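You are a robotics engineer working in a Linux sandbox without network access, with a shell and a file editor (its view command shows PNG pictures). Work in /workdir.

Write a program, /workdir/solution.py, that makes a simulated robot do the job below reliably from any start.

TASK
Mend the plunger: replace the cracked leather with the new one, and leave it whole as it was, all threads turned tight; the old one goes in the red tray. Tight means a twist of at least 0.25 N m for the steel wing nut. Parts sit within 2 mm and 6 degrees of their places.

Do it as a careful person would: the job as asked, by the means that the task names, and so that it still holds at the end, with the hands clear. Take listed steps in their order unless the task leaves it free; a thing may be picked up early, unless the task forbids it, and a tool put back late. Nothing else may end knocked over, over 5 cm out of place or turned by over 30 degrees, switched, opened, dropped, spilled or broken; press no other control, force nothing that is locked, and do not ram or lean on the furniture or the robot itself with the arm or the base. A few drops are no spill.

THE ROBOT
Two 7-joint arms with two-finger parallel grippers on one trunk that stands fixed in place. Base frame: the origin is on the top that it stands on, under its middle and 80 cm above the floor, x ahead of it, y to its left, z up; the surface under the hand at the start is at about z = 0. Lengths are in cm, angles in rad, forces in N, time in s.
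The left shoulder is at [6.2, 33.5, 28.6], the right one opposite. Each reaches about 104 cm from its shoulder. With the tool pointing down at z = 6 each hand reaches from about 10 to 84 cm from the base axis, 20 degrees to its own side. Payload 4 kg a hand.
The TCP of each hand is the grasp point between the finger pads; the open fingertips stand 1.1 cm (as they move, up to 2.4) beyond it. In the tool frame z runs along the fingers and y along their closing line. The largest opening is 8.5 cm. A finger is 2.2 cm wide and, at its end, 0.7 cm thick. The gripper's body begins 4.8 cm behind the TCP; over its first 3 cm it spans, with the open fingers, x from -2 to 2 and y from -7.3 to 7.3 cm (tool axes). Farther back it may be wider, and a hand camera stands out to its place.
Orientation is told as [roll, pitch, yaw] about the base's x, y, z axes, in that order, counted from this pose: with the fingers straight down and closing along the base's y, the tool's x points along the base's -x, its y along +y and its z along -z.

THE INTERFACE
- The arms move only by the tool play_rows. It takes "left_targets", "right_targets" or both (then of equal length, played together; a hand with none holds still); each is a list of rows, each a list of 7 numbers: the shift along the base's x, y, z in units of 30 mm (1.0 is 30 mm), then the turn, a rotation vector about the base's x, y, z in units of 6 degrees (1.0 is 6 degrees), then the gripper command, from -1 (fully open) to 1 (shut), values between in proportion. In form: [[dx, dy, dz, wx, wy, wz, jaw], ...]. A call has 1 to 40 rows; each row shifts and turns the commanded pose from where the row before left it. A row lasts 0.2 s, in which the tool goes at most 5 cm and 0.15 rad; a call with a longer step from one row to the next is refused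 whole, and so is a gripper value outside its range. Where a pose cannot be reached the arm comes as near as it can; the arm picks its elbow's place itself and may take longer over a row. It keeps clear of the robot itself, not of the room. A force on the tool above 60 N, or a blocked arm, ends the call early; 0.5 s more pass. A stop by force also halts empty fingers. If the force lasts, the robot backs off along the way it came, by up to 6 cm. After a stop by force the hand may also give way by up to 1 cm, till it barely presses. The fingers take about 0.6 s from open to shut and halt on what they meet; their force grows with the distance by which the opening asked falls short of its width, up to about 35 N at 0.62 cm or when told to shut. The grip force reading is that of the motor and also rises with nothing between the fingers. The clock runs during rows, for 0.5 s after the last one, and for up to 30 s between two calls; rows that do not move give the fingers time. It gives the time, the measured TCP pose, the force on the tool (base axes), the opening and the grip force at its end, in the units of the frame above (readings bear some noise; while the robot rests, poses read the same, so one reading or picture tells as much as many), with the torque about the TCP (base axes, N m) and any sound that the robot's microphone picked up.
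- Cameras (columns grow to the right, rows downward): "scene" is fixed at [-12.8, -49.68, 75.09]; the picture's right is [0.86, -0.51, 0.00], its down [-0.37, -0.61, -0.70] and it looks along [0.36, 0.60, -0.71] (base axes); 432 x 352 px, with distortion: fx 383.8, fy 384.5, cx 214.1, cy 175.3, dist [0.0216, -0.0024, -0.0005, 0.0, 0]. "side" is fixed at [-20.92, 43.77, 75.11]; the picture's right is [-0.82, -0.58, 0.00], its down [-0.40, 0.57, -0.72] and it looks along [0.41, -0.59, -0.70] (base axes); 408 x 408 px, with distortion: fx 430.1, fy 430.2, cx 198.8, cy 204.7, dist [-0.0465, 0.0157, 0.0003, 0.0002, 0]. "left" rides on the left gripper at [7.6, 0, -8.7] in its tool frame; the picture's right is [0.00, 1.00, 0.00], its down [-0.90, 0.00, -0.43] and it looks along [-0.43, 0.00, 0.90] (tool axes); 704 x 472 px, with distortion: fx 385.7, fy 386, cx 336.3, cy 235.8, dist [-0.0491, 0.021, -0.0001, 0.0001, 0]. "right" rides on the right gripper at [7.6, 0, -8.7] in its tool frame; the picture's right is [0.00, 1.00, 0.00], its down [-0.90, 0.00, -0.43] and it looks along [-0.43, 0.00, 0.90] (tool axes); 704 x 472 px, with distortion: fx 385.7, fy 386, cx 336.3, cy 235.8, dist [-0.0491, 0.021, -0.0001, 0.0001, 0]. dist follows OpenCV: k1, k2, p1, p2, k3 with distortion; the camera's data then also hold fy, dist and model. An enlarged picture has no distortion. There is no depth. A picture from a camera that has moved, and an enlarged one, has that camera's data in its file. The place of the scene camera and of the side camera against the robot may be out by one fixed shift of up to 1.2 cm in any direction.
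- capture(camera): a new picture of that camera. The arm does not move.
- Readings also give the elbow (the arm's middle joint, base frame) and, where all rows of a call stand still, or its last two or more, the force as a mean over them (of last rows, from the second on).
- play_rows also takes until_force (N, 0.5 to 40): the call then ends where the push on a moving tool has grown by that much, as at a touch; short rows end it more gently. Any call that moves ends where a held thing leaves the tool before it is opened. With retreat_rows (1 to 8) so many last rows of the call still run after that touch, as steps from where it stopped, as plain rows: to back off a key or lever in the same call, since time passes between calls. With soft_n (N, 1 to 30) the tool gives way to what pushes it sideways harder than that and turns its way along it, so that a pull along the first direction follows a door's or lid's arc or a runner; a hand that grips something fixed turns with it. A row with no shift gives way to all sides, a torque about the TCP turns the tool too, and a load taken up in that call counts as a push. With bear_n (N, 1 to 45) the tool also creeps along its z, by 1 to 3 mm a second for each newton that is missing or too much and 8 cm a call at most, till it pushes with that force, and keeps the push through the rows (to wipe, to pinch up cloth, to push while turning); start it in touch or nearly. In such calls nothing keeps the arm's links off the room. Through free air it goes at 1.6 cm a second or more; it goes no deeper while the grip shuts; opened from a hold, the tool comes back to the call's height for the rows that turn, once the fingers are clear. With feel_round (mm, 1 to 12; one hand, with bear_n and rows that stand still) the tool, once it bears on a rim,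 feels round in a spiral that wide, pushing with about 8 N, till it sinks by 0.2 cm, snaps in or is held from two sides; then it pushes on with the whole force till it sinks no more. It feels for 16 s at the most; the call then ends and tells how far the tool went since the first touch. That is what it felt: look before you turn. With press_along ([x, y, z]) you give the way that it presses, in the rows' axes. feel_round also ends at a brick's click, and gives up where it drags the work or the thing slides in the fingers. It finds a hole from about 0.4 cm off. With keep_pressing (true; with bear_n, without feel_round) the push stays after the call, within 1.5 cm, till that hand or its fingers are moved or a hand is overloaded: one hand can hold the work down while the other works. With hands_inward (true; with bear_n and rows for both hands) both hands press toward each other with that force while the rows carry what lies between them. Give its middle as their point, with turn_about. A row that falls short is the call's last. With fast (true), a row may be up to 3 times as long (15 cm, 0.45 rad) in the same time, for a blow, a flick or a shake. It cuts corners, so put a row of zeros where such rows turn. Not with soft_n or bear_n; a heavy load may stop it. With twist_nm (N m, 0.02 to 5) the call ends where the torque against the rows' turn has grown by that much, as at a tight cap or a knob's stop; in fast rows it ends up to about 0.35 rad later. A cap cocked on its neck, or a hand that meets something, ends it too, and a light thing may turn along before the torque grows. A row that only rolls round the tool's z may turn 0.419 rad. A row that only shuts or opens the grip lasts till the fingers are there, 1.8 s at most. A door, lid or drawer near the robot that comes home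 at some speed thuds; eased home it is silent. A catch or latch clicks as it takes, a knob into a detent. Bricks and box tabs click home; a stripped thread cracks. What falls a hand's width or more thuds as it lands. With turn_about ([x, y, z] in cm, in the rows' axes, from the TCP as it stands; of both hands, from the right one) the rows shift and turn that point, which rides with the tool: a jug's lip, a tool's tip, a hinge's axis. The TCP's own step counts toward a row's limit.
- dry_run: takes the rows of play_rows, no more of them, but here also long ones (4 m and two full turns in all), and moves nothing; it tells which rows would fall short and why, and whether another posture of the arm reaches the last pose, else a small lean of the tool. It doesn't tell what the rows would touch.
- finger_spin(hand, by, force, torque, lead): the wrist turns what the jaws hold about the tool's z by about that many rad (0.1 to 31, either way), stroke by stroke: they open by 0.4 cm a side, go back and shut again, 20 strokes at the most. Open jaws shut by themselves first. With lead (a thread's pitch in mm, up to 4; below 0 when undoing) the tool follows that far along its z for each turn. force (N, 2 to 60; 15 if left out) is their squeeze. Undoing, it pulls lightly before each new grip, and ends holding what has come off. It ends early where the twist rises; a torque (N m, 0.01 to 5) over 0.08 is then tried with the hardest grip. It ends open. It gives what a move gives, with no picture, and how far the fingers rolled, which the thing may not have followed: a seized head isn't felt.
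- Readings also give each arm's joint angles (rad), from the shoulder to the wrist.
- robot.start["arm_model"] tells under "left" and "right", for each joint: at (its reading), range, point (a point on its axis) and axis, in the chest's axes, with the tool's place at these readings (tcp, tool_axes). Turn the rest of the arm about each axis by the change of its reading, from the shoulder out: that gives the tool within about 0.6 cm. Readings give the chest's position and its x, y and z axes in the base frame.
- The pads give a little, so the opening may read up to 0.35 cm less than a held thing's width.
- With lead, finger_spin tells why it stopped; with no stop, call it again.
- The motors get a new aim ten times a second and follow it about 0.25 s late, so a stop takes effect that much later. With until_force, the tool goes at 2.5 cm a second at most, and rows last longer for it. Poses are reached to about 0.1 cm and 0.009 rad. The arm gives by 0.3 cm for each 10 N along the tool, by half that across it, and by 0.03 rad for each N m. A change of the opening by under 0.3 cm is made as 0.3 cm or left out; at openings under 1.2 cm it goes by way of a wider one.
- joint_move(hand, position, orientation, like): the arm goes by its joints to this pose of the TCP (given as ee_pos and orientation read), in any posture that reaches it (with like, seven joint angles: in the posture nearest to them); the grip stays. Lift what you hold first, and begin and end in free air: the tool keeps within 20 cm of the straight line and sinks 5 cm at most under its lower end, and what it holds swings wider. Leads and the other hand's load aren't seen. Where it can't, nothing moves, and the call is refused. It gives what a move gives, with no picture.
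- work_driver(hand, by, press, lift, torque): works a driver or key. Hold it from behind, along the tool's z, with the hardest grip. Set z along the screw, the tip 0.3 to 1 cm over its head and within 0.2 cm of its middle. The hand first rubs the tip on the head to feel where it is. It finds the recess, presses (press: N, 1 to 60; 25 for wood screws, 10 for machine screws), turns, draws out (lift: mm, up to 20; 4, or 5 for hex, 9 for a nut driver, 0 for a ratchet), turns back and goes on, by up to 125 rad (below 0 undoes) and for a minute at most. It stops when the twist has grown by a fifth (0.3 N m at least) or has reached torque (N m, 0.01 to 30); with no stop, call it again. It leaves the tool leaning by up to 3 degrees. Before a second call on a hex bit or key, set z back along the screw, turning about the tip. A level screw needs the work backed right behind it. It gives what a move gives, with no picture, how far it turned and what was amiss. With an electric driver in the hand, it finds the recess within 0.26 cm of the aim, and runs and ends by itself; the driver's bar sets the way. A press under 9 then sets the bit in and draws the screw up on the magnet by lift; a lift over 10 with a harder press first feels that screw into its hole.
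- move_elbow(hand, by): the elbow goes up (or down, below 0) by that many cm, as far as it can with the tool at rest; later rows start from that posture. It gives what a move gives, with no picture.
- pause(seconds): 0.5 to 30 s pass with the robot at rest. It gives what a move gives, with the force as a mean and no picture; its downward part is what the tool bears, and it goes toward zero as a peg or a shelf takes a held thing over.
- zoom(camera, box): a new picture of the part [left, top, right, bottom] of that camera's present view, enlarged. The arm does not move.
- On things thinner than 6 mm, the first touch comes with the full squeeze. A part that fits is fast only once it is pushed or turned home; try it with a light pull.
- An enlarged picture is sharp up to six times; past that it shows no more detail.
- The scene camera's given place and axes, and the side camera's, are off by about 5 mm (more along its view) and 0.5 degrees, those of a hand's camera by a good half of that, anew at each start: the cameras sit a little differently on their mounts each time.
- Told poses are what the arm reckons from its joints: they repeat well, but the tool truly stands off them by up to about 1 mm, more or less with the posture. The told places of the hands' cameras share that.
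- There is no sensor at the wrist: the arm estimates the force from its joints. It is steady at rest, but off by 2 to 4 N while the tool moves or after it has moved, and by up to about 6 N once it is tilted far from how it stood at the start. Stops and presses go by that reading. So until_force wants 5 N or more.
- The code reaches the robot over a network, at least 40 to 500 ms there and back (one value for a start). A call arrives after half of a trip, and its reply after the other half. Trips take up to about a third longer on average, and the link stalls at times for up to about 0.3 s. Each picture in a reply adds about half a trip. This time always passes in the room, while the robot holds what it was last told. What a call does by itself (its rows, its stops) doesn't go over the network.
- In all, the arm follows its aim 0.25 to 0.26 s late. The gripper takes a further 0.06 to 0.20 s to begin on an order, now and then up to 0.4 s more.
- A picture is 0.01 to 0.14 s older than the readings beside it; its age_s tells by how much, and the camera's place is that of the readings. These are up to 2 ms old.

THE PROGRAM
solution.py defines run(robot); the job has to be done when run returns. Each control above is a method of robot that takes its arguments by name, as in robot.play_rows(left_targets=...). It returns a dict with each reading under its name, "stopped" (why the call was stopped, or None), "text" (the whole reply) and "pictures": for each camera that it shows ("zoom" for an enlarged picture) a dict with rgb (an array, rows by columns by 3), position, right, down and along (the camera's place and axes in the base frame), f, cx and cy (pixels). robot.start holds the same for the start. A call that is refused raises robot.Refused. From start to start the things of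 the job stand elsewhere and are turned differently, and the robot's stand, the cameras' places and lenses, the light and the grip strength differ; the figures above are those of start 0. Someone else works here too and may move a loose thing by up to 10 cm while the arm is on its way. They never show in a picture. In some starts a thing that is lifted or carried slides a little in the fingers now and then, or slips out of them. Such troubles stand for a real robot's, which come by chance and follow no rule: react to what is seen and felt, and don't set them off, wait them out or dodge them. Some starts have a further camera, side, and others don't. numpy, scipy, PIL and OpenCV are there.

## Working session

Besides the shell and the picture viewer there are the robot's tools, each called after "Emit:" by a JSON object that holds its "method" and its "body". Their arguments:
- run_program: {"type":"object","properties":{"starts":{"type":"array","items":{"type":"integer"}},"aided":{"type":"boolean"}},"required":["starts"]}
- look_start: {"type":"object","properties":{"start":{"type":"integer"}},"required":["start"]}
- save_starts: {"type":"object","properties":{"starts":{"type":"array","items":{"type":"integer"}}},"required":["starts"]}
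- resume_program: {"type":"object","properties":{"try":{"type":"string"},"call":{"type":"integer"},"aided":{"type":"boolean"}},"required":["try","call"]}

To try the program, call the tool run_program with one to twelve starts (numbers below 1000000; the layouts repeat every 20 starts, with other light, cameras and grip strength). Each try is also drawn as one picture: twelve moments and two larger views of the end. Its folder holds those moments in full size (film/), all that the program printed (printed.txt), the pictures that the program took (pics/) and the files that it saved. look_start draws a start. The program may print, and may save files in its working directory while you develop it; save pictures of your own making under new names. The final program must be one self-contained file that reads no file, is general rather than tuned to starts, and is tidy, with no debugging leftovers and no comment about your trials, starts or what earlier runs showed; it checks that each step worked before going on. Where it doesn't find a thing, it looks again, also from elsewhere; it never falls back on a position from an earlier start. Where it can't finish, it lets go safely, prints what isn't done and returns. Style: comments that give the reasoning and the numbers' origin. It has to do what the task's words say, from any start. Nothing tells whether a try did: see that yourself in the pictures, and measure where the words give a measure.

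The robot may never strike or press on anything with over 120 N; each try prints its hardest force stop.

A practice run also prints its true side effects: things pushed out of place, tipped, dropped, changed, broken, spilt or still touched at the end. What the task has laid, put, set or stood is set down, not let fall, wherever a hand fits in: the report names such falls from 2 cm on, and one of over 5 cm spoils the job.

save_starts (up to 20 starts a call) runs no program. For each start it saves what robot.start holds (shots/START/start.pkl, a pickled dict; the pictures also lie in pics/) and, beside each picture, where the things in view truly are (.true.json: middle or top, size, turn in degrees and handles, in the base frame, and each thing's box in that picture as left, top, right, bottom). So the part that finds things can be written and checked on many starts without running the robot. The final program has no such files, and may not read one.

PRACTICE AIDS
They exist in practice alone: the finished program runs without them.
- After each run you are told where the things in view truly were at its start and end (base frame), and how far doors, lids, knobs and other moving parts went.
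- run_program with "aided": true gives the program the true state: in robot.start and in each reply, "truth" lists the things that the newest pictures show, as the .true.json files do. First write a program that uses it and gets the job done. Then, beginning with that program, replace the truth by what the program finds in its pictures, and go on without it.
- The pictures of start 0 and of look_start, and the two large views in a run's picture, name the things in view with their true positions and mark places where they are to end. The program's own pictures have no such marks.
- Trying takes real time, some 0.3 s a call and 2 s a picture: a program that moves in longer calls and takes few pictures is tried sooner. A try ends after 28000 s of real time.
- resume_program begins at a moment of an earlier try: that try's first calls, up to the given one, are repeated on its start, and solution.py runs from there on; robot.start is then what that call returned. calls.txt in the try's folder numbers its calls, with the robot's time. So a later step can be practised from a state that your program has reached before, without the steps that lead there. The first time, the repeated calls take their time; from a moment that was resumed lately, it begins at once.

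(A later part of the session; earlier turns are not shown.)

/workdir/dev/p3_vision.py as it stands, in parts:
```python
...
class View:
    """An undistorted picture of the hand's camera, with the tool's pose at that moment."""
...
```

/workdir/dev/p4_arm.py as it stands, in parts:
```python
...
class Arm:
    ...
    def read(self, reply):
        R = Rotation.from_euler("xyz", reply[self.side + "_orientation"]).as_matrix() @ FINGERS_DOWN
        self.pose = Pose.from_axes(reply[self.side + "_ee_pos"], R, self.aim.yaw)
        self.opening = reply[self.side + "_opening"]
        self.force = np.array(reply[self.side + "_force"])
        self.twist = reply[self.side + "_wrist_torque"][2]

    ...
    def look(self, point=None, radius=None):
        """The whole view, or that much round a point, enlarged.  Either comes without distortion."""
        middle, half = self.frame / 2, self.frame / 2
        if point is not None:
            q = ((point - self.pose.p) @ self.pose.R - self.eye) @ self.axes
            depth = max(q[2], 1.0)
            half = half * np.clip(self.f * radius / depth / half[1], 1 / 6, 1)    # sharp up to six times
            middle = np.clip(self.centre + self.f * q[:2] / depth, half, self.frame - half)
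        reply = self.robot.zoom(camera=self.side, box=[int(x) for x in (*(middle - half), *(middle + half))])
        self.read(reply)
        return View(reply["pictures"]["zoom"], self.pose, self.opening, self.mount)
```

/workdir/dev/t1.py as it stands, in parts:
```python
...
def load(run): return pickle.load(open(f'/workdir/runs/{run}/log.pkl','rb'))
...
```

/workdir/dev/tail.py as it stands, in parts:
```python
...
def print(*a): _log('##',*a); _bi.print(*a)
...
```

```bash
cd /workdir && sed -n 1,330p dev/p5_job.py
```

```text
# ---------------------------------------------------------------- the job

# The hand starts high over the bench and works below the tall presses that stand at its far side.
HIGH, FAR_SIDE = 42.0, 34.0
# From these the camera overlooks the bench between the robot and the presses.
OVERLOOKS = [Pose(p, yaw) for p, yaw in (([22, -5, 32], -180), ([14, -12, 32], -180), ([18, 14, 32], -180),
                                         ([22, -16, 32], -120), ([20, 8, 32], -90), ([8, -14, 34], -150))]
SEEN = 0.45         # share of its edges that a thing shows: 0.6 to 0.9 if it is there, under 0.35 if not
CLUTTER_TOP = 4.2   # no loose thing near the plunger is taller
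STEEPEST = 40       # a part goes on the rod only if held within so many degrees of the tool's axis
# The task asks for 0.25 N m, and the wrist's reading is off by up to 0.2 N m.
TIGHT = 0.65
YAWS = np.arange(-240, 106, 15)


class Job:
    def __init__(self, robot):
        self.robot, self.arm, self.bench = robot, Arm(robot, "right"), Bench()
        cup_rests = [(0, 0), (180, 0), (90, 0)]
        self.nut = Part("wing nut", NUT, NUT_SEAT, [NUT_HUB, NUT_WING_TIPS],
                        [(0, 0), (70, 0), (112, 0), (180, 0), (0, 45)])
        self.spreader = Part("spreader", SPREADER, SPREADER_SEAT, [SPREADER_HUB, SPREADER_DISC],
                             [(0, 0), (116, 0), (180, 0)])
        self.old = Part("cracked leather", LEATHER, LEATHER_SEAT, [LEATHER_WALL], cup_rests, tan=False)
        self.new = Part("new leather", LEATHER, LEATHER_SEAT, [LEATHER_WALL], cup_rests, tan=True)
        self.parts = [self.nut, self.spreader, self.old, self.new]
        self.axis = self.tray = None        # foot of the plunger's axis; the tray, as Placed
        self.stroke = None                  # the yaws between which the hand turns the nut
        self.held = self.grip = None        # the part in the fingers, and how it was taken
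        self.in_hand = None                 # that part as Placed in the tool's axes
        self.held_at = 0.0                  # the opening at which it was taken

    # ------------------------------------------------------------ room and routes

    def on_rod(self, part):
        return part.place is not None and apart(part.place.p, self.axis) < 0.3 \
            and part.place.tilt < 15 and part.seat - 0.3 < part.place.p[2] < ROD_TOP

    def obstacles(self, but=None):
        """What the hand must avoid and what it had better avoid, as standing cylinders, and how
        far each cell of the bench is from clutter.  The part that is being fetched is none of these."""
        fixed, loose, clutter = list(ROBOT), [], self.bench.clutter.copy()
        if self.axis is not None:
            fixed.append((*self.axis[:2], 5.5, 1.3))                        # the plunger's base plate
            if but is None or not (but is self.held or self.on_rod(but)):
                fixed.append((*self.axis[:2], 2.9, 12.0))
        if self.tray is not None:
            loose += [(x, y, 0.3, TRAY_RIM) for x, y, _ in self.tray.points[::2]]
        for part in self.parts:
            if part.place is not None:
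                clutter &= apart(self.bench.cells, part.place.middle) > part.shape.size + 0.8
                if part is not but and not self.on_rod(part):
                    loose.append((*part.place.middle[:2], part.shape.size, part.place.points[:, 2].max()))
        return np.array(fixed), np.array(loose or [(0, 0, 0, 0)]), self.bench.distance_to(clutter)

    def clearance(self, pose, opening, obstacles, load=False):
        """The hand's least distance from fixed things and from loose ones; with load, of what it holds too."""
        balls = hand_balls(opening)
        if load and self.held:
            balls = np.vstack([balls, np.pad(self.in_hand.points[::6], ((0, 0), (0, 1)))])
        centres, radii = pose.p + balls[:, :3] @ pose.R.T, balls[:, 3:]
        heights = centres[:, 2:]

        def gap(beside, above):
            return (np.where((beside > 0) & (above > 0), np.hypot(beside, above), np.maximum(beside, above))
                    - radii).min()

        fixed, loose = (gap(apart(centres[:, None], c[:, :3]) - c[:, 2], heights - c[:, 3]) for c in obstacles[:2])
        clutter = gap(self.bench.look_up(obstacles[2], centres)[:, None], heights - CLUTTER_TOP)
        presses = gap(FAR_SIDE - centres[:, :1], heights - (HIGH - 6))
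        return min(fixed, presses, (heights - radii).min() + 0.2), min(loose, clutter)

    def route(self, goal, opening):
        """Up, across and down to the goal, as low as is clear; None if there is no such way."""
        start, obstacles = self.arm.aim, self.obstacles()
        for rise, bend in ((0, 0), (3, 0), (3, 6), (8, 0), (8, 6), (14, 0), (14, 10), (20, 0), (20, 10)):
            z = min(max(start.p[2], goal.p[2]) + rise, max(start.p[2], 35))
            middle = start.toward(goal, 0.5).level(z)
            way = [start.level(z), middle.at(middle.p + [bend, 0, 0]), goal.level(z), goal]
            across = way[0].steps_to(way[1], 2.0) + way[1].steps_to(way[2], 2.0)
            if all(comfortable(pose) and min(self.clearance(pose, opening, obstacles, load=True)) > 0.3
                   for pose in across) and self.arm.can_reach(way):
                return way
        return None

    def choose(self, options, opening):
        """The cheapest of the options (cost, the poses to be at, anything else) that the arm
        can reach, and the way to its first pose."""
        for _, poses, *more in sorted(options, key=lambda option: option[0])[:12]:
            way = self.route(poses[0], opening)
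            if way and self.arm.can_reach(way + poses[1:]):
                return way, poses, *more
        raise Trouble("the hand finds no clear way there")

    def move(self, *way, **options):
        """Moves; tells whether the touch or twist that was asked for ended the move."""
        stopped = self.arm.move(*way, **options)
        if self.held and self.arm.opening < self.held_at - 0.3:
            part, self.held = self.held, None
            part.fell = True
            raise Trouble(f"the {part.name} slipped out of the fingers")
        if stopped and not {"until_force", "twist_nm"} & set(options):
            raise Trouble(stopped)
        return bool(stopped)

    def follow(self, way, opening=None):
        """A move through free air, at whose end the hand must be where it was sent."""
        if not way:
            raise Trouble("the hand finds no clear way there")
        self.move(*([] if opening is None else [opening]), *way)
        if self.arm.miss() > 1.5:
            raise Trouble("the arm fell short of its pose")
        if self.arm.miss() > 0.3:       # more than the arm's own 1 mm and 0.009 rad: the aim has drifted
            self.arm.aim = self.arm.pose
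            self.move(way[-1])

    def go(self, goal, opening):
        self.follow(self.route(goal, opening), opening)

    def centre(self, target, point=(0, 0, 0)):
        """Brings a point of the tool right over the target; one move alone leaves up to 1 mm."""
        for _ in range(3):
            error = (target - self.arm.pose.p - self.arm.pose.R @ point) * [1, 1, 0]
            if np.linalg.norm(error) < 0.04:
                break
            self.move(self.arm.aim.at(self.arm.aim.p + error))

    # ------------------------------------------------------------ looking

    def carried(self, pose=None):
        """The held part in the base frame, with the hand as it is or at that pose."""
        pose = pose or self.arm.pose
        return Placed(self.held.shape, pose.p + pose.R @ self.in_hand.p, pose.R @ self.in_hand.R)

    def in_the_way(self, but=None):
        """The things that may hide a part: the rod and what is on it or in the hand."""
        things = [Placed(ROD, self.axis)] + [part.place for part in self.parts
                                             if part is not but and self.on_rod(part)]
        return things + ([self.carried()] if self.held and self.held is not but else [])

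    def survey(self):
        view = self.arm.look()
        others = [] if self.axis is None else [Placed(PLUNGER_BULK, self.axis)]
        if self.held:
            load = self.carried()
            others.append(Placed(Shape(circles=[(load.shape.size, z) for z in (-2, 2)],
                                       rings=[(0, load.shape.size, -2, 2)]), load.middle))
        self.bench.update(view, others)
        return view

    def overlooks(self, here=True):
        """Whole views of the bench: from where the hand is, then from one overlook after another."""
        if here:
            yield self.survey()
        for pose in OVERLOOKS:
            way = self.route(pose, self.arm.asked if self.held else 0.0)
            if way:
                self.follow(way, None if self.held else 0.0)    # shut fingers hide the least
                yield self.survey()

    def inspect(self, part, guess, view=None):
        """A close look for the part within 1 cm of the guess: its place, or None if it is not there."""
        view = view or self.arm.look(guess.middle, part.shape.size + 1.2)
        others, twist = self.in_the_way(part), 0 if part.shape.wing is None else 5
        places = guess.p + grid(around(1.0, 0.1), around(1.0, 0.1), [0])
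        rough = search(view, part.shape, places, part.turns(guess.R, 90 if guess.tilt < 10 else 15), 0.1, others)[0]
        # Most likely it stands just as guessed; else it leans, or lies on something.
        level = fit(view, rough, (0.15, 0.15, 0.03), 0.5, twist, others)
        free = fit(view, rough, (0.3, 0.3, 0.5), 10, twist, others)
        found = free if free.score > level.score + 0.05 else level
        return found if found.score > SEEN and part.has_its_colour(view, found) else None

    def inspect_rod(self, part):
        """A close look for the part at any height on the rod."""
        view = self.arm.look(self.axis + UP * (part.seat + ROD_TOP + 1.5) / 2, 4.0)
        places = self.axis + grid(around(0.1, 0.1), around(0.1, 0.1), np.arange(part.seat, ROD_TOP, 0.1))
        rough = search(view, part.shape, places, part.turns(np.eye(3)), 0.1, self.in_the_way(part))[0]
        found = fit(view, rough, (0.1, 0.1, 0.1), 2, 0 if part.shape.wing is None else 5, self.in_the_way(part))
        return found if found.score > SEEN and part.has_its_colour(view, found) else None

    def inspect_hand(self):
        """Looks how the held part sits: it may have slid or swung between the pads."""
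        part, expected, tool = self.held, self.carried(), self.arm.pose.R
        view, others = self.arm.look(expected.middle, part.shape.size + 0.8), self.in_the_way(part)
        places = expected.p + grid(around(1.5, 0.1), [0], around(1.5, 0.1)) @ tool.T
        turns = [turn(tool[:, 1] * np.radians(a)) @ expected.R for a in around(36, 4)]
        found = max((fit(view, guess, (0.15, 0.15, 0.15), 2.5, 0 if part.shape.wing is None else 5, others,
                         squash=0.06 if part.shape is LEATHER else 0)
                     for guess in (expected, search(view, part.shape, places, turns, 0.1, others)[0],
                                   search(view, part.shape, expected.p[None], part.turns(expected.R, 45), 0.1)[0])),
                    key=lambda place: place.score)
        if found.score < SEEN:
            raise Trouble(f"the {part.name} cannot be made out in the fingers")
        self.in_hand = Placed(part.shape, (found.p - self.arm.pose.p) @ tool, tool.T @ found.R)
        return found

    def find(self, part):
        """Searches rod and bench for the part, standing or fallen over."""
        for view in self.overlooks():
            if view.sees(self.axis[None] + UP * 10)[0] and (part is not self.new or part.fell):
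                part.place = self.inspect_rod(part)
                if part.place:
                    return
            shown = view.sees(self.bench.cells)
            # Only the tan leather can lie on the bench without showing a hue of its own.
            marked = shown & (self.bench.distance_to(~self.bench.bare) < (50 if part.tan else 2))
            for rest in part.rests if part.fell else part.rests[:1]:
                lying = Placed(part.shape, [0, 0, 0], rest)
                guesses = search(view, part.shape, self.bench.cells[marked] - UP * lying.bottom,
                                 part.turns(rest)[::2], Bench.STEP, count=3) if marked.any() else []
                for guess in guesses:
                    part.place = self.inspect(part, guess) if guess.score > 0.3 else None
                    if part.place:
                        return
        raise GiveUp(f"the {part.name} is nowhere to be seen")

    def find_tray(self):
        for view in self.overlooks():
            places = self.bench.cells[self.bench.red & (self.bench.distance_to(~self.bench.red) > 1)]
            if self.tray is not None:       # a held leather may hide its middle
                places = np.vstack([places, self.tray.p + grid(around(1, 0.25), around(1, 0.25), [0])])
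            if len(places):
                others = self.in_the_way()
                rough = search(view, TRAY, places, [spin(a) for a in range(0, 180, 5)], Bench.STEP, others)[0]
                found = fit(view, rough, (0.3, 0.3, 0), 0, 4, others)
                if found.score > SEEN and view.sees(found.points, others).mean() > 0.5:
                    self.tray = found
                    return
        raise GiveUp("the red tray is nowhere to be seen")

    def find_plunger(self):
        """Finds it by its green base, then circles it to learn its axis and the camera's mount."""
        for view in self.overlooks(here=False):
            places = self.bench.cells[self.bench.distance_to(self.bench.green) < 3]
            if len(places) == 0:
                continue
            rough = search(view, PLUNGER, places, [np.eye(3)], Bench.STEP)[0]
            if rough.score < 0.3:
                continue
            self.axis = rough.p
            low, high = self.choose_stroke()
            views = []
            for yaw, z in ((low + 30, 22), (low, 15.5), (low + 60, 15.5), (high, 15.5), (high - 60, 15.5)):
                self.go(Pose(self.axis + UP * z, yaw), 7.0)
                views.append(self.arm.look(self.axis + UP * 9, 4.5))
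            axis, mount, score = calibrate(views, self.axis)
            if score > SEEN:
                self.axis, self.arm.mount = axis, mount
                for part in (self.old, self.spreader):
                    part.place = Placed(part.shape, axis + UP * part.seat)
                return
        raise GiveUp("the plunger is nowhere to be seen")

    def choose_stroke(self):
        """Half a turn of the hand round the rod, as near the wrist's middle as the camera's
        room beside the robot's post allows."""
        fixed, *loose = self.obstacles()
        obstacles = (fixed[:len(ROBOT)], *loose)
        for low in range(-180, -221, -10):
            poses = [Pose(self.axis + UP * 12.3, yaw) for yaw in range(low, low + 181, 10)]
            if all(self.clearance(pose, 6.0, obstacles)[0] > 2.0 for pose in poses):
                break
        self.stroke = low, low + 180
        return self.stroke

    # ------------------------------------------------------------ taking and setting down

    def upward(self, part, axis, tool):
        """The end of the part that is to point up; the cracked leather may lie either way."""
        return -axis if part is self.old and axis @ tool[:, 2] > 0 else axis

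    def grasps(self, part):
        """Ways to take the part where it lies, with their costs.  The jaws close level and square to
        its axis; the tool is pitched to lie along that axis, or as the arm's reach demands."""
        place, obstacles = part.place, self.obstacles(but=part)
        floor = 0 if self.on_rod(part) else place.bottom
        first = bearing(place.R[:, 0] if abs(place.axis[2]) > 0.98 else place.axis) % 15
        for grip in part.grips:
            contact = place.p + place.axis * grip.height
            for yaw, pitch, _ in grid(YAWS + first, around(50, 5), [0]):
                pose = Pose.pitched(contact, yaw, pitch)
                if abs(pose.R[:, 1] @ place.axis) > 0.2:
                    continue
                tip = fingertip(grip.width)
                pose = pose.at(contact - pose.R[:, 2] * (tip - grip.depth))
                # The fingertips' corners stay 2 mm off the bench, and off the spreader's disc.
                corners = pose.p + np.array([[1.1, 0, tip], [-1.1, 0, tip]]) @ pose.R.T
                if grip.shoulder:
                    lowest = ((corners - place.p) @ place.axis).min()
                    pose = pose.at(pose.p + place.axis * np.clip(grip.shoulder + 0.2 - lowest, 0, 0.6))
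                    corners = pose.p + np.array([[1.1, 0, tip], [-1.1, 0, tip]]) @ pose.R.T
                pose = pose.up(max(0, floor + 0.2 - corners[:, 2].min()))
                # The jaws must meet the part at this grip's width and nowhere sooner.
                q = (place.points - pose.p) @ pose.R
                between = q[(np.abs(q[:, 0]) < 1.2) & (q[:, 2] < tip + 0.05)]
                if not len(between) or abs(np.ptp(between[:, 1]) - grip.width) > 0.3 or not comfortable(pose):
                    continue
                fixed, loose = self.clearance(pose, grip.opening, obstacles)
                if fixed > 0.25:
                    skew = angle_between(self.upward(part, place.axis, pose.R), -pose.R[:, 2])
                    # The wings stay out of the fingers' way best when they lie along them.
                    wings = abs(pose.R[:, 1] @ place.R[:, 0]) if grip is NUT_HUB else 0
                    cost = skew / 10 + 2 * part.grips.index(grip) + 4 * wings + abs(yaw + 110) / 150 \
                        - min(fixed, 1.5) - 2 * min(loose, 1.0)
                    hover = pose.level(ROD_TOP + 4.5) if self.on_rod(part) else pose.up(8)
                    yield cost, [hover, pose], grip

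    def take(self, part):
        """Takes the part, looking again from above it and once more with the fingers round it."""
        for _ in range(4):
            planned = part.place
            way, (hover, grasp), grip = self.choose(self.grasps(part), 7.0)
            self.follow(way, grip.opening)
            part.place = self.inspect(part, planned)
            if part.place is None:
                raise Trouble(f"the {part.name} is no longer where it was")
            shift = part.place.middle - planned.middle
            wings = abs(part.place.R[:, 0] @ planned.R[:, 0]) if part.shape.wing is not None else 1
            if np.linalg.norm(shift) < 0.5 and part.place.axis @ planned.axis > 0.99 and wings > 0.98:
                break
        else:
            raise Trouble(f"the {part.name} does not stay in one place")
        grasp, planned = grasp.at(grasp.p + shift), part.place
        self.move(grasp.up(4.5))
        if self.move(grasp, step=0.5, until_force=8):
            part.place = None
            raise Trouble(f"a finger met something on its way down to the {part.name}")
        part.place = self.inspect(part, planned)
```

```bash
cd /workdir && sed -n 331,650p dev/p5_job.py; cat dev/tail.py dev/build.py
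```

```text
        if part.place is None or apart(part.place.middle, planned.middle) > 0.5:
            raise Trouble(f"the {part.name} was moved while the hand came down")
        self.centre(grasp.p + part.place.middle - planned.middle)
        self.move(grip.squeeze)
        on_rod = self.on_rod(part)
        self.hold(part, grip)
        self.lift(ROD_TOP + 1.2 if on_rod else self.carried().bottom + 4)

    def hold(self, part, grip):
        """Checks by the opening that the jaws have the part: the pads give by up to 0.35 cm, a
        leather by 0.3 cm more, and empty jaws go to what was asked."""
        pose, place, part.place = self.arm.pose, part.place, None
        if not max(grip.width - 0.75, grip.squeeze + 0.2) < self.arm.opening < grip.width + 0.4:
            self.move(grip.opening)
            raise Trouble(f"the jaws did not close on the {part.name} as they should")
        self.held, self.grip, self.held_at = part, grip, self.arm.opening
        self.in_hand = Placed(part.shape, (place.p - pose.p) @ pose.R, pose.R.T @ place.R)

    def lift(self, bottom):
        self.move(self.arm.aim.up(bottom - self.carried().bottom), step=1.0)
        self.inspect_hand()

    def release(self, opening):
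        """Opens, rises clear of the part and returns where it should now be."""
        part, expected = self.held, self.carried()
        self.held, part.fell = None, False
        self.move(opening, self.arm.aim.level(max(self.arm.aim.p[2] + 7.5, 11)), step=1.5)
        return expected

    def placing(self, point, yaw, tilt=0):
        """The tool's pose that has the held part over the point with its lowest edge at that
        height: upright, or with so much of its tilt left."""
        pose = Pose([0, 0, 0], yaw)
        lean = swing(self.upward(self.held, pose.R @ self.in_hand.axis, pose.R), UP)
        pose = Pose([0, 0, 0], yaw, lean * max(0, 1 - np.radians(tilt) / (np.linalg.norm(lean) + 1e-9)))
        part = self.carried(pose)
        return pose.at(point - [*part.middle[:2], part.bottom])

    def hover_over(self, point, opening):
        """Carries the held part high enough over the point for the camera to see past it.  A part
        that was taken lying is stood up, or so nearly that it tips onto its foot."""
        obstacles, options = self.obstacles(), []
        for yaw, tilt, _ in grid(YAWS, np.arange(0, 100, 10), [0]):
            pose = self.placing(point, yaw, tilt)
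            fixed, loose = self.clearance(pose, opening, obstacles)
            if comfortable(pose) and fixed > 0.15:
                cost = tilt / 3 + abs(yaw - self.arm.aim.yaw) / 150 - min(fixed, 1.5) - 2 * min(loose, 1.0)
                options.append((cost, [pose.up(11), pose], yaw, tilt))
        way, _, yaw, tilt = self.choose(options, self.arm.asked)
        self.follow(way)
        return yaw, tilt

    def set_down(self, point, yaw, tilt, opening):
        """Lowers the held part till it touches, and looks where it stands."""
        part = self.held
        self.move(self.placing(point + UP * 4.5, yaw, tilt))
        self.inspect_hand()
        self.move(self.placing(point + UP * 4.5, yaw, tilt))
        self.move(self.placing(point - UP * 0.3, yaw, tilt), step=0.4, until_force=6)
        if self.carried().bottom > point[2] + 0.9:
            raise Trouble(f"something is in the way of the {part.name}")
        expected = self.release(opening)
        part.place = self.inspect(part, expected) if tilt == 0 else None
        part.fell = part.place is None

    def free_room(self):
        """For each cell, how far round it the bench is known to be bare."""
        taken = ~self.bench.bare
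        for part in self.parts:
            if part.place is not None:
                taken |= apart(self.bench.cells, part.place.middle) < part.shape.size
        return self.bench.distance_to(taken)

    def park(self):
        """Sets the held part on bare bench near the plunger, where the hand can come straight down."""
        for _ in range(3):
            cells, room = self.bench.cells, self.free_room()
            handy = (apart(cells, SHOULDER) > 27) & (apart(cells, [0, 0, 0]) > 12) \
                & (apart(cells, self.axis) > 8) & (cells[..., 0] > 5) & (cells[..., 0] < FAR_SIDE - 8)
            worth = np.where(handy, np.minimum(room, 5) - 0.1 * apart(cells, self.axis), -np.inf)
            spot = cells[np.unravel_index(worth.argmax(), worth.shape)]
            yaw, tilt = self.hover_over(spot, self.grip.opening)
            self.survey()
            if self.bench.look_up(self.free_room(), spot) > 2.8:        # wider than any of the parts' feet
                return self.set_down(spot, yaw, tilt, self.grip.opening)
        raise Trouble(f"there is no bare place for the {self.held.name}")

    def discard(self):
        """Sets the cracked leather in the middle of the tray, looking for the tray again on arrival."""
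        for _ in range(3):
            tray = self.tray
            yaw, tilt = self.hover_over(tray.p + UP * TRAY_FLOOR, 6.6)
            self.find_tray()
            if apart(self.tray.p, tray.p) < 0.5 and apart(self.carried().middle, tray.p) < 1:
                return self.set_down(self.tray.p + UP * TRAY_FLOOR, yaw, tilt, 6.6)
        raise Trouble("the tray does not stay in one place")

    # ------------------------------------------------------------ onto the rod

    def aim_at_rod(self):
        """Brings the held part to 4.5 cm beside the rod's end, where the camera sees both, and
        measures that end.  The errors of arm and camera are then the same for part and rod."""
        obstacles, options = self.obstacles(but=self.held), []
        for yaw in YAWS:
            seated = self.placing(self.axis + UP * self.held.seat, yaw)
            beside = self.placing(self.axis + UP * (ROD_TOP + 2) + spin(yaw) @ [4.5, 0, 0], yaw)
            room = min(self.clearance(pose, self.grip.opening, obstacles)[0] for pose in (seated, beside))
            if room > 0.5 and comfortable(seated) and comfortable(beside):
                options.append((abs(yaw - self.arm.aim.yaw) / 150 - min(room, 2.5), [beside, seated], yaw))
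        way, _, yaw = self.choose(options, self.arm.asked)
        self.follow(way)
        expected = self.axis + UP * ROD_TOP
        view = self.arm.look(expected, 2.5)
        places = expected + grid(around(0.3, 0.03), around(0.3, 0.03), [0])
        found = fit(view, search(view, ROD_END, places, [np.eye(3)], 0.03)[0], (0.05, 0.05, 0), 0)
        # Glare may drown the brass end; the axis as measured at the outset is good to about 1 mm.
        return (found.p if found.score > 0.35 else expected), yaw

    def thread_on(self, end, yaw):
        """Gets the held part's hole over the rod's end.  Play and chamfer forgive about 1.3 mm;
        after a miss it is measured again and tried a little to one side after another."""
        for offset in [(0, 0, 0)] * 2 + [spin(a) @ [0.13, 0, 0] for a in (0, 180, 90, 270)]:
            self.inspect_hand()
            self.move(self.placing(end + UP * 0.5, yaw), step=1.5)
            self.inspect_hand()
            self.move(self.placing(end + offset + UP * 0.25, yaw))
            self.centre(end + offset, self.in_hand.p)
            self.move(self.arm.aim.up(-0.8), step=0.2, until_force=6)
            if self.inspect_hand().p[2] < ROD_TOP - 0.3:
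                return
            self.move(self.arm.aim.up(1.0))
        raise Trouble(f"the {self.held.name} does not go over the rod")

    def mount(self):
        """Puts the held part on the rod and lowers it till it rests."""
        part = self.held
        if angle_between(self.in_hand.axis, -UP) > STEEPEST:
            return self.park()              # stand it up first
        self.thread_on(*self.aim_at_rod())
        rests = ROD_TOP - 0.5 if part is self.nut else part.seat + 0.25       # the nut stops on its thread
        for force in (6, 10, 14):
            self.move(self.arm.aim.up(part.seat - 0.4 - self.carried().p[2]), step=0.3, until_force=force)
            if self.inspect_hand().p[2] < rests:
                break
            # It binds: give way to the side force, at the arm's 0.15 cm for 10 N.
            self.move(self.arm.aim.at(self.arm.aim.p + 0.015 * self.arm.force * [1, 1, 0] + UP * 0.2))
        else:
            self.lift(ROD_TOP + 1.2)
            raise Trouble(f"the {part.name} binds on the rod")
        self.release(self.grip.opening)
        part.place = self.inspect_rod(part)

    # ------------------------------------------------------------ the thread

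    def reach_for_nut(self):
        """Brings the open fingers round the nut on the rod, square to its wings and 3 mm above its underside."""
        low, _ = self.stroke
        for _ in range(3):
            wings = bearing(self.nut.place.R[:, 0])
            self.go(Pose(self.axis + UP * (ROD_TOP + 5), low + (wings - low) % 180), NUT_HUB.opening)
            self.nut.place = self.inspect_rod(self.nut)
            if self.nut.place is None:
                raise Trouble("the wing nut is not on the rod")
            if abs(self.nut.place.R[:, 0] @ self.arm.pose.R[:, 1]) < 0.25:
                break
        grasp = self.arm.aim.level(self.nut.place.p[2] + 0.3 + fingertip(NUT_HUB.width))
        if self.move(grasp, step=0.5, until_force=8):
            raise Trouble("a finger met something on its way down to the wing nut")
        self.centre(self.axis)

    def unscrew(self):
        """Half a turn at a time; after each, a pull of 3.5 mm (about 10 N) tells whether it is free."""
        self.reach_for_nut()
        (low, high), pose, back = self.stroke, self.arm.aim, []
        start = self.nut.place
        for _ in range(24):                 # twice what the 9 mm of thread need
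            top = Pose(pose.p + UP * PITCH * (high - pose.yaw) / 360, high)
            self.move(*back, NUT_HUB.squeeze, top, top.up(0.35), step=0.2, rest=2)
            if self.arm.pose.p[2] - top.p[2] > 0.22 and self.arm.force[2] > -7:
                self.nut.place = Placed(NUT, [*start.p[:2], self.arm.pose.p[2] - 0.3 - fingertip(NUT_HUB.width)],
                                        spin(high))
                self.hold(self.nut, NUT_HUB)
                return self.lift(ROD_TOP + 1.2)
            pose = Pose(top.p, low)
            back = [top, NUT_HUB.opening, pose]
        self.nut.place = None
        self.move(NUT_HUB.opening)
        raise Trouble("the wing nut does not come off")

    def screw_down(self):
        """Turns the nut home.  At 45 degrees a second, the stop at the first rise of the twist comes
        soon enough; from there it goes in steps of 4 degrees (0.2 to 0.4 N m), reading the twist at rest."""
        self.reach_for_nut()
        (low, high), pose = self.stroke, self.arm.aim
        centre, lowest = pose.p, NUT_SEAT + 0.3 + fingertip(NUT_HUB.width)
        self.move(NUT_HUB.squeeze)
        turned = careful = 0
        while self.arm.twist < TIGHT:
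            if turned > 24 * 180:
                raise Trouble("the wing nut does not draw tight")
            if self.arm.aim.yaw < low + 2:
                self.move(NUT_HUB.opening, Pose(centre, high), NUT_HUB.squeeze)
            yaw = max(low, self.arm.aim.yaw - (4 if careful else 180))
            turned += self.arm.aim.yaw - yaw
            centre = np.r_[centre[:2], max(lowest, pose.p[2] - PITCH * turned / 360)]
            stopped = self.move(Pose(centre, yaw), roll=9, **({"rest": 1} if careful else {"twist_nm": 0.3}))
            # The wings have up to 70 degrees of play between the fingers.
            careful = 18 if stopped or self.arm.twist > 0.3 else max(0, careful - 1)
        twist = self.arm.twist
        self.move(NUT_HUB.opening, self.arm.aim.level(ROD_TOP + 5), step=1.5)
        self.nut.place = self.inspect_rod(self.nut)
        return twist

    # ------------------------------------------------------------ the steps

    def is_parked(self, part):
        return apart(part.place.middle, self.axis) > 6 and not self.is_in_tray(part)

    def is_in_tray(self, part):
        inside = np.abs((part.place.points - self.tray.p) @ self.tray.R)
        return (inside.max(0) < [5.5, 5.0, 7.0]).all()

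    def is_discarded(self, part):
        return self.is_in_tray(part) and not part.fell

    def is_mounted(self, part):
        rests = ROD_TOP - 0.4 if part is self.nut else part.seat + 0.2
        return self.on_rod(part) and part.place.p[2] < rests and part.place.tilt < 6 and not part.fell

    def recover(self):
        """Gets the hand up into free air after a trouble, so that it can look and start again."""
        for _ in range(2):
            try:
                return self.move(self.arm.aim.level(max(self.arm.aim.p[2], 17)), step=1.5)
            except Trouble as why:
                print(f"Trouble: {why}")

    def bring(self, part, put, done):
        """Finds, takes and puts the part, until a look shows that it is where it belongs."""
        for _ in range(10):
            try:
                if self.held is None:
                    if part.place is None:
                        self.find(part)
                    if done(part):
                        return
                    self.unscrew() if part is self.nut and self.on_rod(part) else self.take(part)
                put()
            except Trouble as why:
                print(f"Trouble: {why}")
                self.recover()
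        raise GiveUp(f"the {part.name} could not be brought to its place")

    def fasten(self):
        for _ in range(4):
            self.bring(self.nut, self.mount, self.is_mounted)
            try:
                twist = self.screw_down()
                if self.nut.place and self.nut.place.p[2] < NUT_SEAT + 0.15:
                    return print(f"The wing nut is seated and was turned with {twist:.2f} N m.")
                self.nut.fell = self.nut.place is not None      # tight too soon: take it off and start it anew
            except Trouble as why:
                print(f"Trouble: {why}")
                self.nut.place = None
                self.arm.move(NUT_HUB.opening)
                self.recover()
        raise GiveUp("the wing nut could not be tightened")

    def prepare(self):
        """The left hand makes room.  Everything is found before anything is taken apart."""
        left = Arm(self.robot, "left")
        left.move(left.aim.level(max(left.aim.p[2], HIGH)), Pose([36, 42, HIGH], 45))
        self.move(0.0, self.arm.aim.level(max(self.arm.aim.p[2], HIGH)), Pose([24, -10, HIGH], -120), OVERLOOKS[0])
        self.survey()
        self.find_plunger()
        self.go(OVERLOOKS[0], 0.0)
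        self.find_tray()
        self.find(self.new)

    def check_tray(self):
        """Withdraws to an overlook and makes sure that the cracked leather still lies in the tray."""
        self.go(OVERLOOKS[0], 0.0)
        self.find_tray()
        self.old.place = self.inspect(self.old, self.old.place)
        self.bring(self.old, self.discard, self.is_discarded)
        self.go(OVERLOOKS[0], 0.0)

    def let_go(self):
        """Leaves things safe: what is held is set down, and the hand rises."""
        try:
            if self.held:
                self.park()
        except (Trouble, GiveUp):
            if self.held:
                self.arm.move(self.arm.aim.up(-self.carried().bottom), step=0.4, until_force=6)
                self.arm.move(self.grip.opening)
        self.held = None
        self.recover()


def run(robot):
    job = Job(robot)
    steps = [("find the things", job.prepare),
             ("take off the wing nut", lambda: job.bring(job.nut, job.park, job.is_parked)),
             ("take off the spreader", lambda: job.bring(job.spreader, job.park, job.is_parked)),
             ("put the cracked leather in the tray", lambda: job.bring(job.old, job.discard, job.is_discarded)),
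             ("put on the new leather", lambda: job.bring(job.new, job.mount, job.is_mounted)),
             ("put on the spreader", lambda: job.bring(job.spreader, job.mount, job.is_mounted)),
             ("put on the wing nut and tighten it", job.fasten),
             ("check the tray and withdraw", job.check_tray)]
    for index, (_, step) in enumerate(steps):
        try:
            step()
        except (Trouble, GiveUp) as why:
            job.let_go()
            print(f"Stopped: {why}. Not done: " + "; ".join(name for name, _ in steps[index:]) + ".")
            return
    print("The plunger is mended and the cracked leather lies in the red tray.")


# ======== development harness (not part of the final program)
import pickle as _pk, io as _io, builtins as _bi, traceback as _tb, time as _tm, sys as _sys
_OUT=_io.StringIO(); _VIEWS=[]; _CALLS=[]
np.set_printoptions(precision=2,suppress=True,linewidth=200)
def _log(*a): _bi.print(*a,file=_OUT)
def print(*a): _log('##',*a); _bi.print(*a)
class _Proxy:
    def __init__(s,robot,replay=None):
        s.r=robot; s.Refused=robot.Refused; s.replay=list(replay or []); s.start=s.replay.pop(0)[2] if replay else robot.start; s.truth=None; _CALLS.append(('start',{},s.start))
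    def __getattr__(s,name):
        def call(**k):
            if s.replay:
                n,k0,r=s.replay.pop(0)
                if n!=name or repr(k0)!=repr(k): _log('REPLAY DIFFERS',len(_CALLS),n,name)
            else: r=getattr(s.r,name)(**k)
            _CALLS.append((name,k,r)); c=len(_CALLS)-1
            if name=='play_rows' and 'right_targets' in k:
                o={a:b for a,b in k.items() if 'targets' not in a}
                _log(f"{c:3d} t{r['t']} {_who()} n{len(k['right_targets'])} p{r['right_ee_pos']} o{np.degrees(r['right_orientation']).round(0)} F{r['right_force']} Tz{r['right_wrist_torque'][2]} w{r['right_opening']} g{r['right_gripper_force']}",o or '',(r['stopped'] or '')[:70],[l for l in r['text'].split('\n') if l.startswith('heard')] or '')
            if name=='dry_run' and 'every row' not in r['text']: _log(c,'dry',r['text'][:200].replace('\n',' | '))
            if name=='zoom': s.truth=r.get('truth')
            return r
        return call
def _who():
    f=_sys._getframe(2); names=[]
    while f:
        if f.f_code.co_name in vars(Job) and f.f_code.co_name not in('move','bring','follow'): names.append(f.f_code.co_name)
        f=f.f_back
    return '<'.join(names[:2])
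def _true(job,part):
    for t in job.robot.truth or []:
        if part.name.split()[0] in t['name'] and part.name.split()[-1] in t['name']: return f"TRUE {t['centre']} yaw {t['yaw']} tilt {t['tilt']}"
    return ''
def _desc(f): return 'None' if f is None else f"mid{f.middle} tilt {f.tilt:.1f} yaw {bearing(f.R[:,0]):.0f} score {f.score:.2f}"
def _wrap(name,post):
    old=getattr(Job,name)
    def new(self,*a,**k):
        r=old(self,*a,**k); post(self,r,*a); return r
    setattr(Job,name,new)
_wrap('inspect',lambda j,r,part,*a:_log(len(_CALLS)-1,'   inspect',part.name,_desc(r),'best %.2f'%max(_FITS[-2:]),_true(j,part)))
_wrap('inspect_rod',lambda j,r,part:_log(len(_CALLS)-1,'   inspect_rod',part.name,_desc(r),'best %.2f'%_FITS[-1],_true(j,part)))
_wrap('inspect_hand',lambda j,r:_log(len(_CALLS)-1,'   in hand',j.held.name,_desc(r),'tool',j.in_hand.middle,'skew %.1f'%angle_between(j.in_hand.axis,-UP),_true(j,j.held)))
_wrap('find_plunger',lambda j,r:_log('   plunger',j.axis,j.arm.mount[:3],np.degrees(j.arm.mount[3:]),j.stroke))
_wrap('find_tray',lambda j,r:_log('   tray',_desc(j.tray)))
_wrap('aim_at_rod',lambda j,r:_log('   rod end',r[0],r[0]-j.axis,'yaw',r[1],'score %.2f'%_FITS[-1]))
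_FITS=[]; _fit=fit
def fit(*a,**k):
    r=_fit(*a,**k); _FITS.append(r.score); return r
_run=run
def run(robot):
    replay=None
    #REPLAY
    p=_Proxy(robot,replay)
    try: _run(p)
    except Exception: print(_tb.format_exc())
    finally:
        open('steps.txt','w').write(_OUT.getvalue())
        for n,k,r in _CALLS:
            for pic in (r.get('pictures') or {}).values():
                if pic['rgb'].ndim==3: pic['rgb']=cv2.imencode('.png',pic['rgb'])[1].ravel()
        _pk.dump(_CALLS,open('calls.pkl','wb'))
"""python dev/build.py [final | dev [extra.py] [run N]]"""
import sys
s=''.join(open(f'/workdir/dev/{n}.py').read() for n in('p1_geometry','p2_things','p3_vision','p4_arm','p5_job'))
a=sys.argv[1:]
if a[0]=='dev':
    t=open('/workdir/dev/tail.py').read(); a=a[1:]
    if a and a[0].endswith('.py'): t+=open(a.pop(0)).read()
    if a: t=t.replace('#REPLAY',f"replay=_pk.load(open('/workdir/runs/{a[0]}/calls.pkl','rb'))[:{int(a[1])+1}]\n    for _,_,r in replay:\n        for pic in (r.get('pictures') or {{}}).values(): pic['rgb']=cv2.imdecode(pic['rgb'],1)")
    s+=t
open('/workdir/solution.py','w').write(s)
```

Emit:
{"method": "run_program", "body": {"starts": [0], "aided": true}}

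```text
start 0: the program ran to its end; ended at 11 s after 3 calls; force stops 0; side effects: none; picture: runs/013_start0/film.png
truly, at the start (base frame, cm): new leather middle [11.6, -14.3, 0.9], turned 33.0 degrees; brass spreader middle [14.0, -2.0, 8.1], turned -90.0 degrees; steel wing nut middle [14.0, -2.0, 10.8], turned -90.0 degrees; cracked leather middle [14.0, -2.0, 7.1], turned -90.0 degrees; scrap tray top [12.5, 13.0, 0.4], turned -90.0 degrees; flower press crank middle [43.0, 6.0, 28.4], turned to 0.0 degrees (shut 0.0, open 1800.0); flower press platen middle [49.0, 6.0, 11.5], slid to 0.0 (shut 0.0, open 8.6); 20 gram weight middle [41.0, -23.0, 1.0], turned -90.0 degrees; 20 gram weight middle [41.0, -28.5, 1.0], turned -90.0 degrees; beeswax block middle [28.0, -18.0, 1.9], turned -80.0 degrees; 50 gram weight middle [41.0, -34.0, 1.4], turned -90.0 degrees; olive soap cake middle [28.0, -29.0, 2.0], turned -98.0 degrees; daisy head middle [31.5, 4.5, 0.7], turned -10.0 degrees; daisy head middle [29.0, 16.0, 0.7], turned -90.0 degrees; daisy head middle [25.5, 9.5, 0.7], turned -50.0 degrees; 100 gram weight middle [41.0, -39.5, 1.8], turned -90.0 degrees
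truly, at the end (base frame, cm): new leather middle [11.6, -14.3, 0.9], turned 33.0 degrees; brass spreader middle [14.0, -2.0, 8.1], turned -90.0 degrees; steel wing nut middle [14.0, -2.0, 10.8], turned -90.0 degrees; cracked leather middle [14.0, -2.0, 7.1], turned -90.0 degrees; scrap tray top [12.5, 13.0, 0.4], turned -90.0 degrees; flower press crank middle [43.0, 6.0, 28.4], turned to 0.0 degrees (shut 0.0, open 1800.0); nutcracker lever middle [53.8, 54.0, 20.8], turned to 0.0 degrees (shut 0.0, open 93.0); daisy head middle [27.0, -3.5, 0.7], turned 30.0 degrees; beeswax block middle [28.0, -18.0, 1.9], turned -80.0 degrees; daisy head middle [31.5, 4.5, 0.7], turned -10.0 degrees; daisy head middle [25.5, 9.5, 0.7], turned -50.0 degrees; flower press platen middle [49.0, 6.0, 11.5], slid to 0.0 (shut 0.0, open 8.6); red tray middle [12.5, 13.0, 0.9], turned -90.0 degrees; daisy head middle [29.0, 16.0, 0.7], turned -90.0 degrees; olive soap cake middle [28.0, -29.0, 2.0], turned -98.0 degrees; 20 gram weight middle [41.0, -23.0, 1.0], turned -90.0 degrees
truly, parts that move: flower press crank turns from 0 (shut) to 1800 (open) degrees: 0 at the start, 0 to 0 on the way, 0 at the end; flower press platen slides from 0 (shut) to 86 (open) mm: 0 at the start, 0 to 0 on the way, 0 at the end; nutcracker lever turns from 0 (shut) to 93 (open) degrees: 0 at the start, 0 to 0 on the way, 0 at the end
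Traceback (most recent call last):
  File "solution.py", line 1298, in run
    try: _run(p)
         ~~~~^^^
  File "solution.py", line 1237, in run
    step()
    ~~~~^^
  File "solution.py", line 1198, in prepare
    self.survey()
    ~~~~~~~~~~~^^
  File "solution.py", line 738, in survey
    view = self.arm.look()
  File "solution.py", line 593, in look
    self.read(reply)
    ~~~~~~~~~^^^^^^^
  File "solution.py", line 520, in read
    R = Rotation.from_euler("xyz", reply[self.side + "_orientation"]).as_matrix() @ FINGERS_DOWN
                                   ~~~~~^^^^^^^^^^^^^^^^^^^^^^^^^^^^
KeyError: 'right_orientation'
```

```bash
cd /workdir && python - <<'E'
import re
p='dev/p4_arm.py'; s=open(p).read()
s=s.replace("""        self.read(reply)
        return View(reply""","""        return View(reply""")
open(p,'w').write(s)
E
python dev/build.py dev; cat runs/013_start0/steps.txt | head; cat runs/013_start0/calls.txt; python - <<'E'
import pickle
c=pickle.load(open('/workdir/runs/013_start0/calls.pkl','rb'))
print(c[-1][2].keys()); print(c[-1][2]['text'][:600]); print(c[-2][2].keys()); print(c[-2][2]['text'][:900])
E
```

```text
  2 t11.1 prepare n28 p[21.99, -5.01, 32.0] o[   0.   -0. -180.] F[0.4, -0.4, 0.4] Tz0.01 w0.0 g28.1   
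## Traceback (most recent call last):
  File "solution.py", line 1298, in run
    try: _run(p)
         ~~~~^^^
  File "solution.py", line 1237, in run
    step()
    ~~~~^^
  File "solution.py", line 1198, in prepare
    self.survey()
1 3.8 s play_rows
2 11.1 s play_rows
3 11.3 s zoom
dict_keys(['stopped', 'text', '0.97 times; it has an f, cx and cy of its own', 'truth', 'pictures'])
0.97 times; it has an f, cx and cy of its own
dict_keys(['stopped', 'text', 't', 'left_ee_pos', 'left_orientation', 'left_force', 'left_wrist_torque', 'left_opening', 'left_gripper_force', 'left_joint angles', 'left_elbow', 'right_ee_pos', 'right_orientation', 'right_force', 'right_wrist_torque', 'right_opening', 'right_gripper_force', 'right_joint angles', 'right_elbow', "right joints allow a turn about the tool's z of", 'chest position', 'chest axes', 'truth', 'pictures'])
t: 11.1
left_ee_pos: [36.0, 41.98, 41.95]
left_orientation: [-0.002, -0.004, 0.784]
left_force: [0.0, -0.3, -1.4]
left_wrist_torque: [0.05, 0.07, 0.02]
left_opening: 8.52
left_gripper_force: 0.1
left_joint angles: [-0.106, -0.009, 0.187, 1.506, 0.002, 1.641, 2.651]
left_elbow: [5.69, 33.49, 70.7]
right_ee_pos: [21.99, -5.01, 32.0]
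right_orientation: [0.002, -0.004, -3.14]
right_force: [0.4, -0.4, 0.4]
right_wrist_torque: [0.16, 0.23, 0.01]
right_opening: 0.0
right_gripper_force: 28.1
right_joint angles: [0.044, 0.147, -1.127, 1.747, 0.133, 1.335, -1.196]
right_elbow: [11.61, -33.7, 70.31]
right joints allow a turn about the tool's z of: [1.92, -5.411]
chest position: [0.0, -0.01, 28.59]
chest axes: [[1.0, 0.0, 0.0], [0.0, 1.0, 0.0], [0.0, 0.0, 1.0]]
```

Emit:
{"method": "run_program", "body": {"starts": [0], "aided": true}}

```text
start 0: the program ran to its end; ended at 292 s after 177 calls; force stops 0; side effects: none; picture: runs/014_start0/film.png
truly, at the start (base frame, cm): new leather middle [11.6, -14.3, 0.9], turned 33.0 degrees; brass spreader middle [14.0, -2.0, 8.1], turned -90.0 degrees; steel wing nut middle [14.0, -2.0, 10.8], turned -90.0 degrees; cracked leather middle [14.0, -2.0, 7.1], turned -90.0 degrees; scrap tray top [12.5, 13.0, 0.4], turned -90.0 degrees; flower press crank middle [43.0, 6.0, 28.4], turned to 0.0 degrees (shut 0.0, open 1800.0); flower press platen middle [49.0, 6.0, 11.5], slid to 0.0 (shut 0.0, open 8.6); 20 gram weight middle [41.0, -23.0, 1.0], turned -90.0 degrees; 20 gram weight middle [41.0, -28.5, 1.0], turned -90.0 degrees; beeswax block middle [28.0, -18.0, 1.9], turned -80.0 degrees; 50 gram weight middle [41.0, -34.0, 1.4], turned -90.0 degrees; olive soap cake middle [28.0, -29.0, 2.0], turned -98.0 degrees; daisy head middle [31.5, 4.5, 0.7], turned -10.0 degrees; daisy head middle [29.0, 16.0, 0.7], turned -90.0 degrees; daisy head middle [25.5, 9.5, 0.7], turned -50.0 degrees; 100 gram weight middle [41.0, -39.5, 1.8], turned -90.0 degrees
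truly, at the end (base frame, cm): new leather middle [14.0, -2.0, 7.1], turned 33.0 degrees; brass spreader middle [14.0, -1.9, 8.1], turned -90.0 degrees; steel wing nut middle [19.2, 12.5, 1.2], turned 7.0 degrees; cracked leather middle [12.3, 13.1, 1.3], turned -153.0 degrees; scrap tray top [12.5, 13.0, 0.4], turned -90.0 degrees; red tray middle [12.5, 13.0, 0.9], turned -90.0 degrees; daisy head middle [25.5, 9.5, 0.7], turned -50.0 degrees; daisy head middle [29.0, 16.0, 0.7], turned -90.0 degrees; daisy head middle [31.5, 4.5, 0.7], turned -10.0 degrees; daisy head middle [27.0, -3.5, 0.7], turned 30.0 degrees; nutcracker lever middle [53.8, 54.0, 20.8], turned to 0.0 degrees (shut 0.0, open 93.0); flower press crank middle [43.0, 6.0, 28.4], turned to 0.0 degrees (shut 0.0, open 1800.0); kernel dish middle [31.0, 35.0, 2.1], turned -90.0 degrees; beeswax block middle [28.0, -18.0, 1.9], turned -80.0 degrees; flower press platen middle [49.0, 6.0, 11.5], slid to 0.0 (shut 0.0, open 8.6); walnut middle [46.0, 30.0, 1.4], turned 110.0 degrees
truly, parts that move: flower press crank turns from 0 (shut) to 1800 (open) degrees: 0 at the start, 0 to 0 on the way, 0 at the end; flower press platen slides from 0 (shut) to 86 (open) mm: 0 at the start, 0 to 0 on the way, 0 at the end; nutcracker lever turns from 0 (shut) to 93 (open) degrees: 0 at the start, 0 to 0 on the way, 0 at the end
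Trouble: the wing nut slipped out of the fingers
Trouble: the wing nut is no longer where it was
Trouble: the wing nut is no longer where it was
Trouble: the hand finds no clear way there
Trouble: the hand finds no clear way there
Trouble: the hand finds no clear way there
Trouble: the hand finds no clear way there
Trouble: the hand finds no clear way there
Trouble: the hand finds no clear way there
Trouble: the hand finds no clear way there
Trouble: the hand finds no clear way there
Stopped: the wing nut could not be brought to its place. Not done: put on the wing nut and tighten it; check the tray and withdraw.
```

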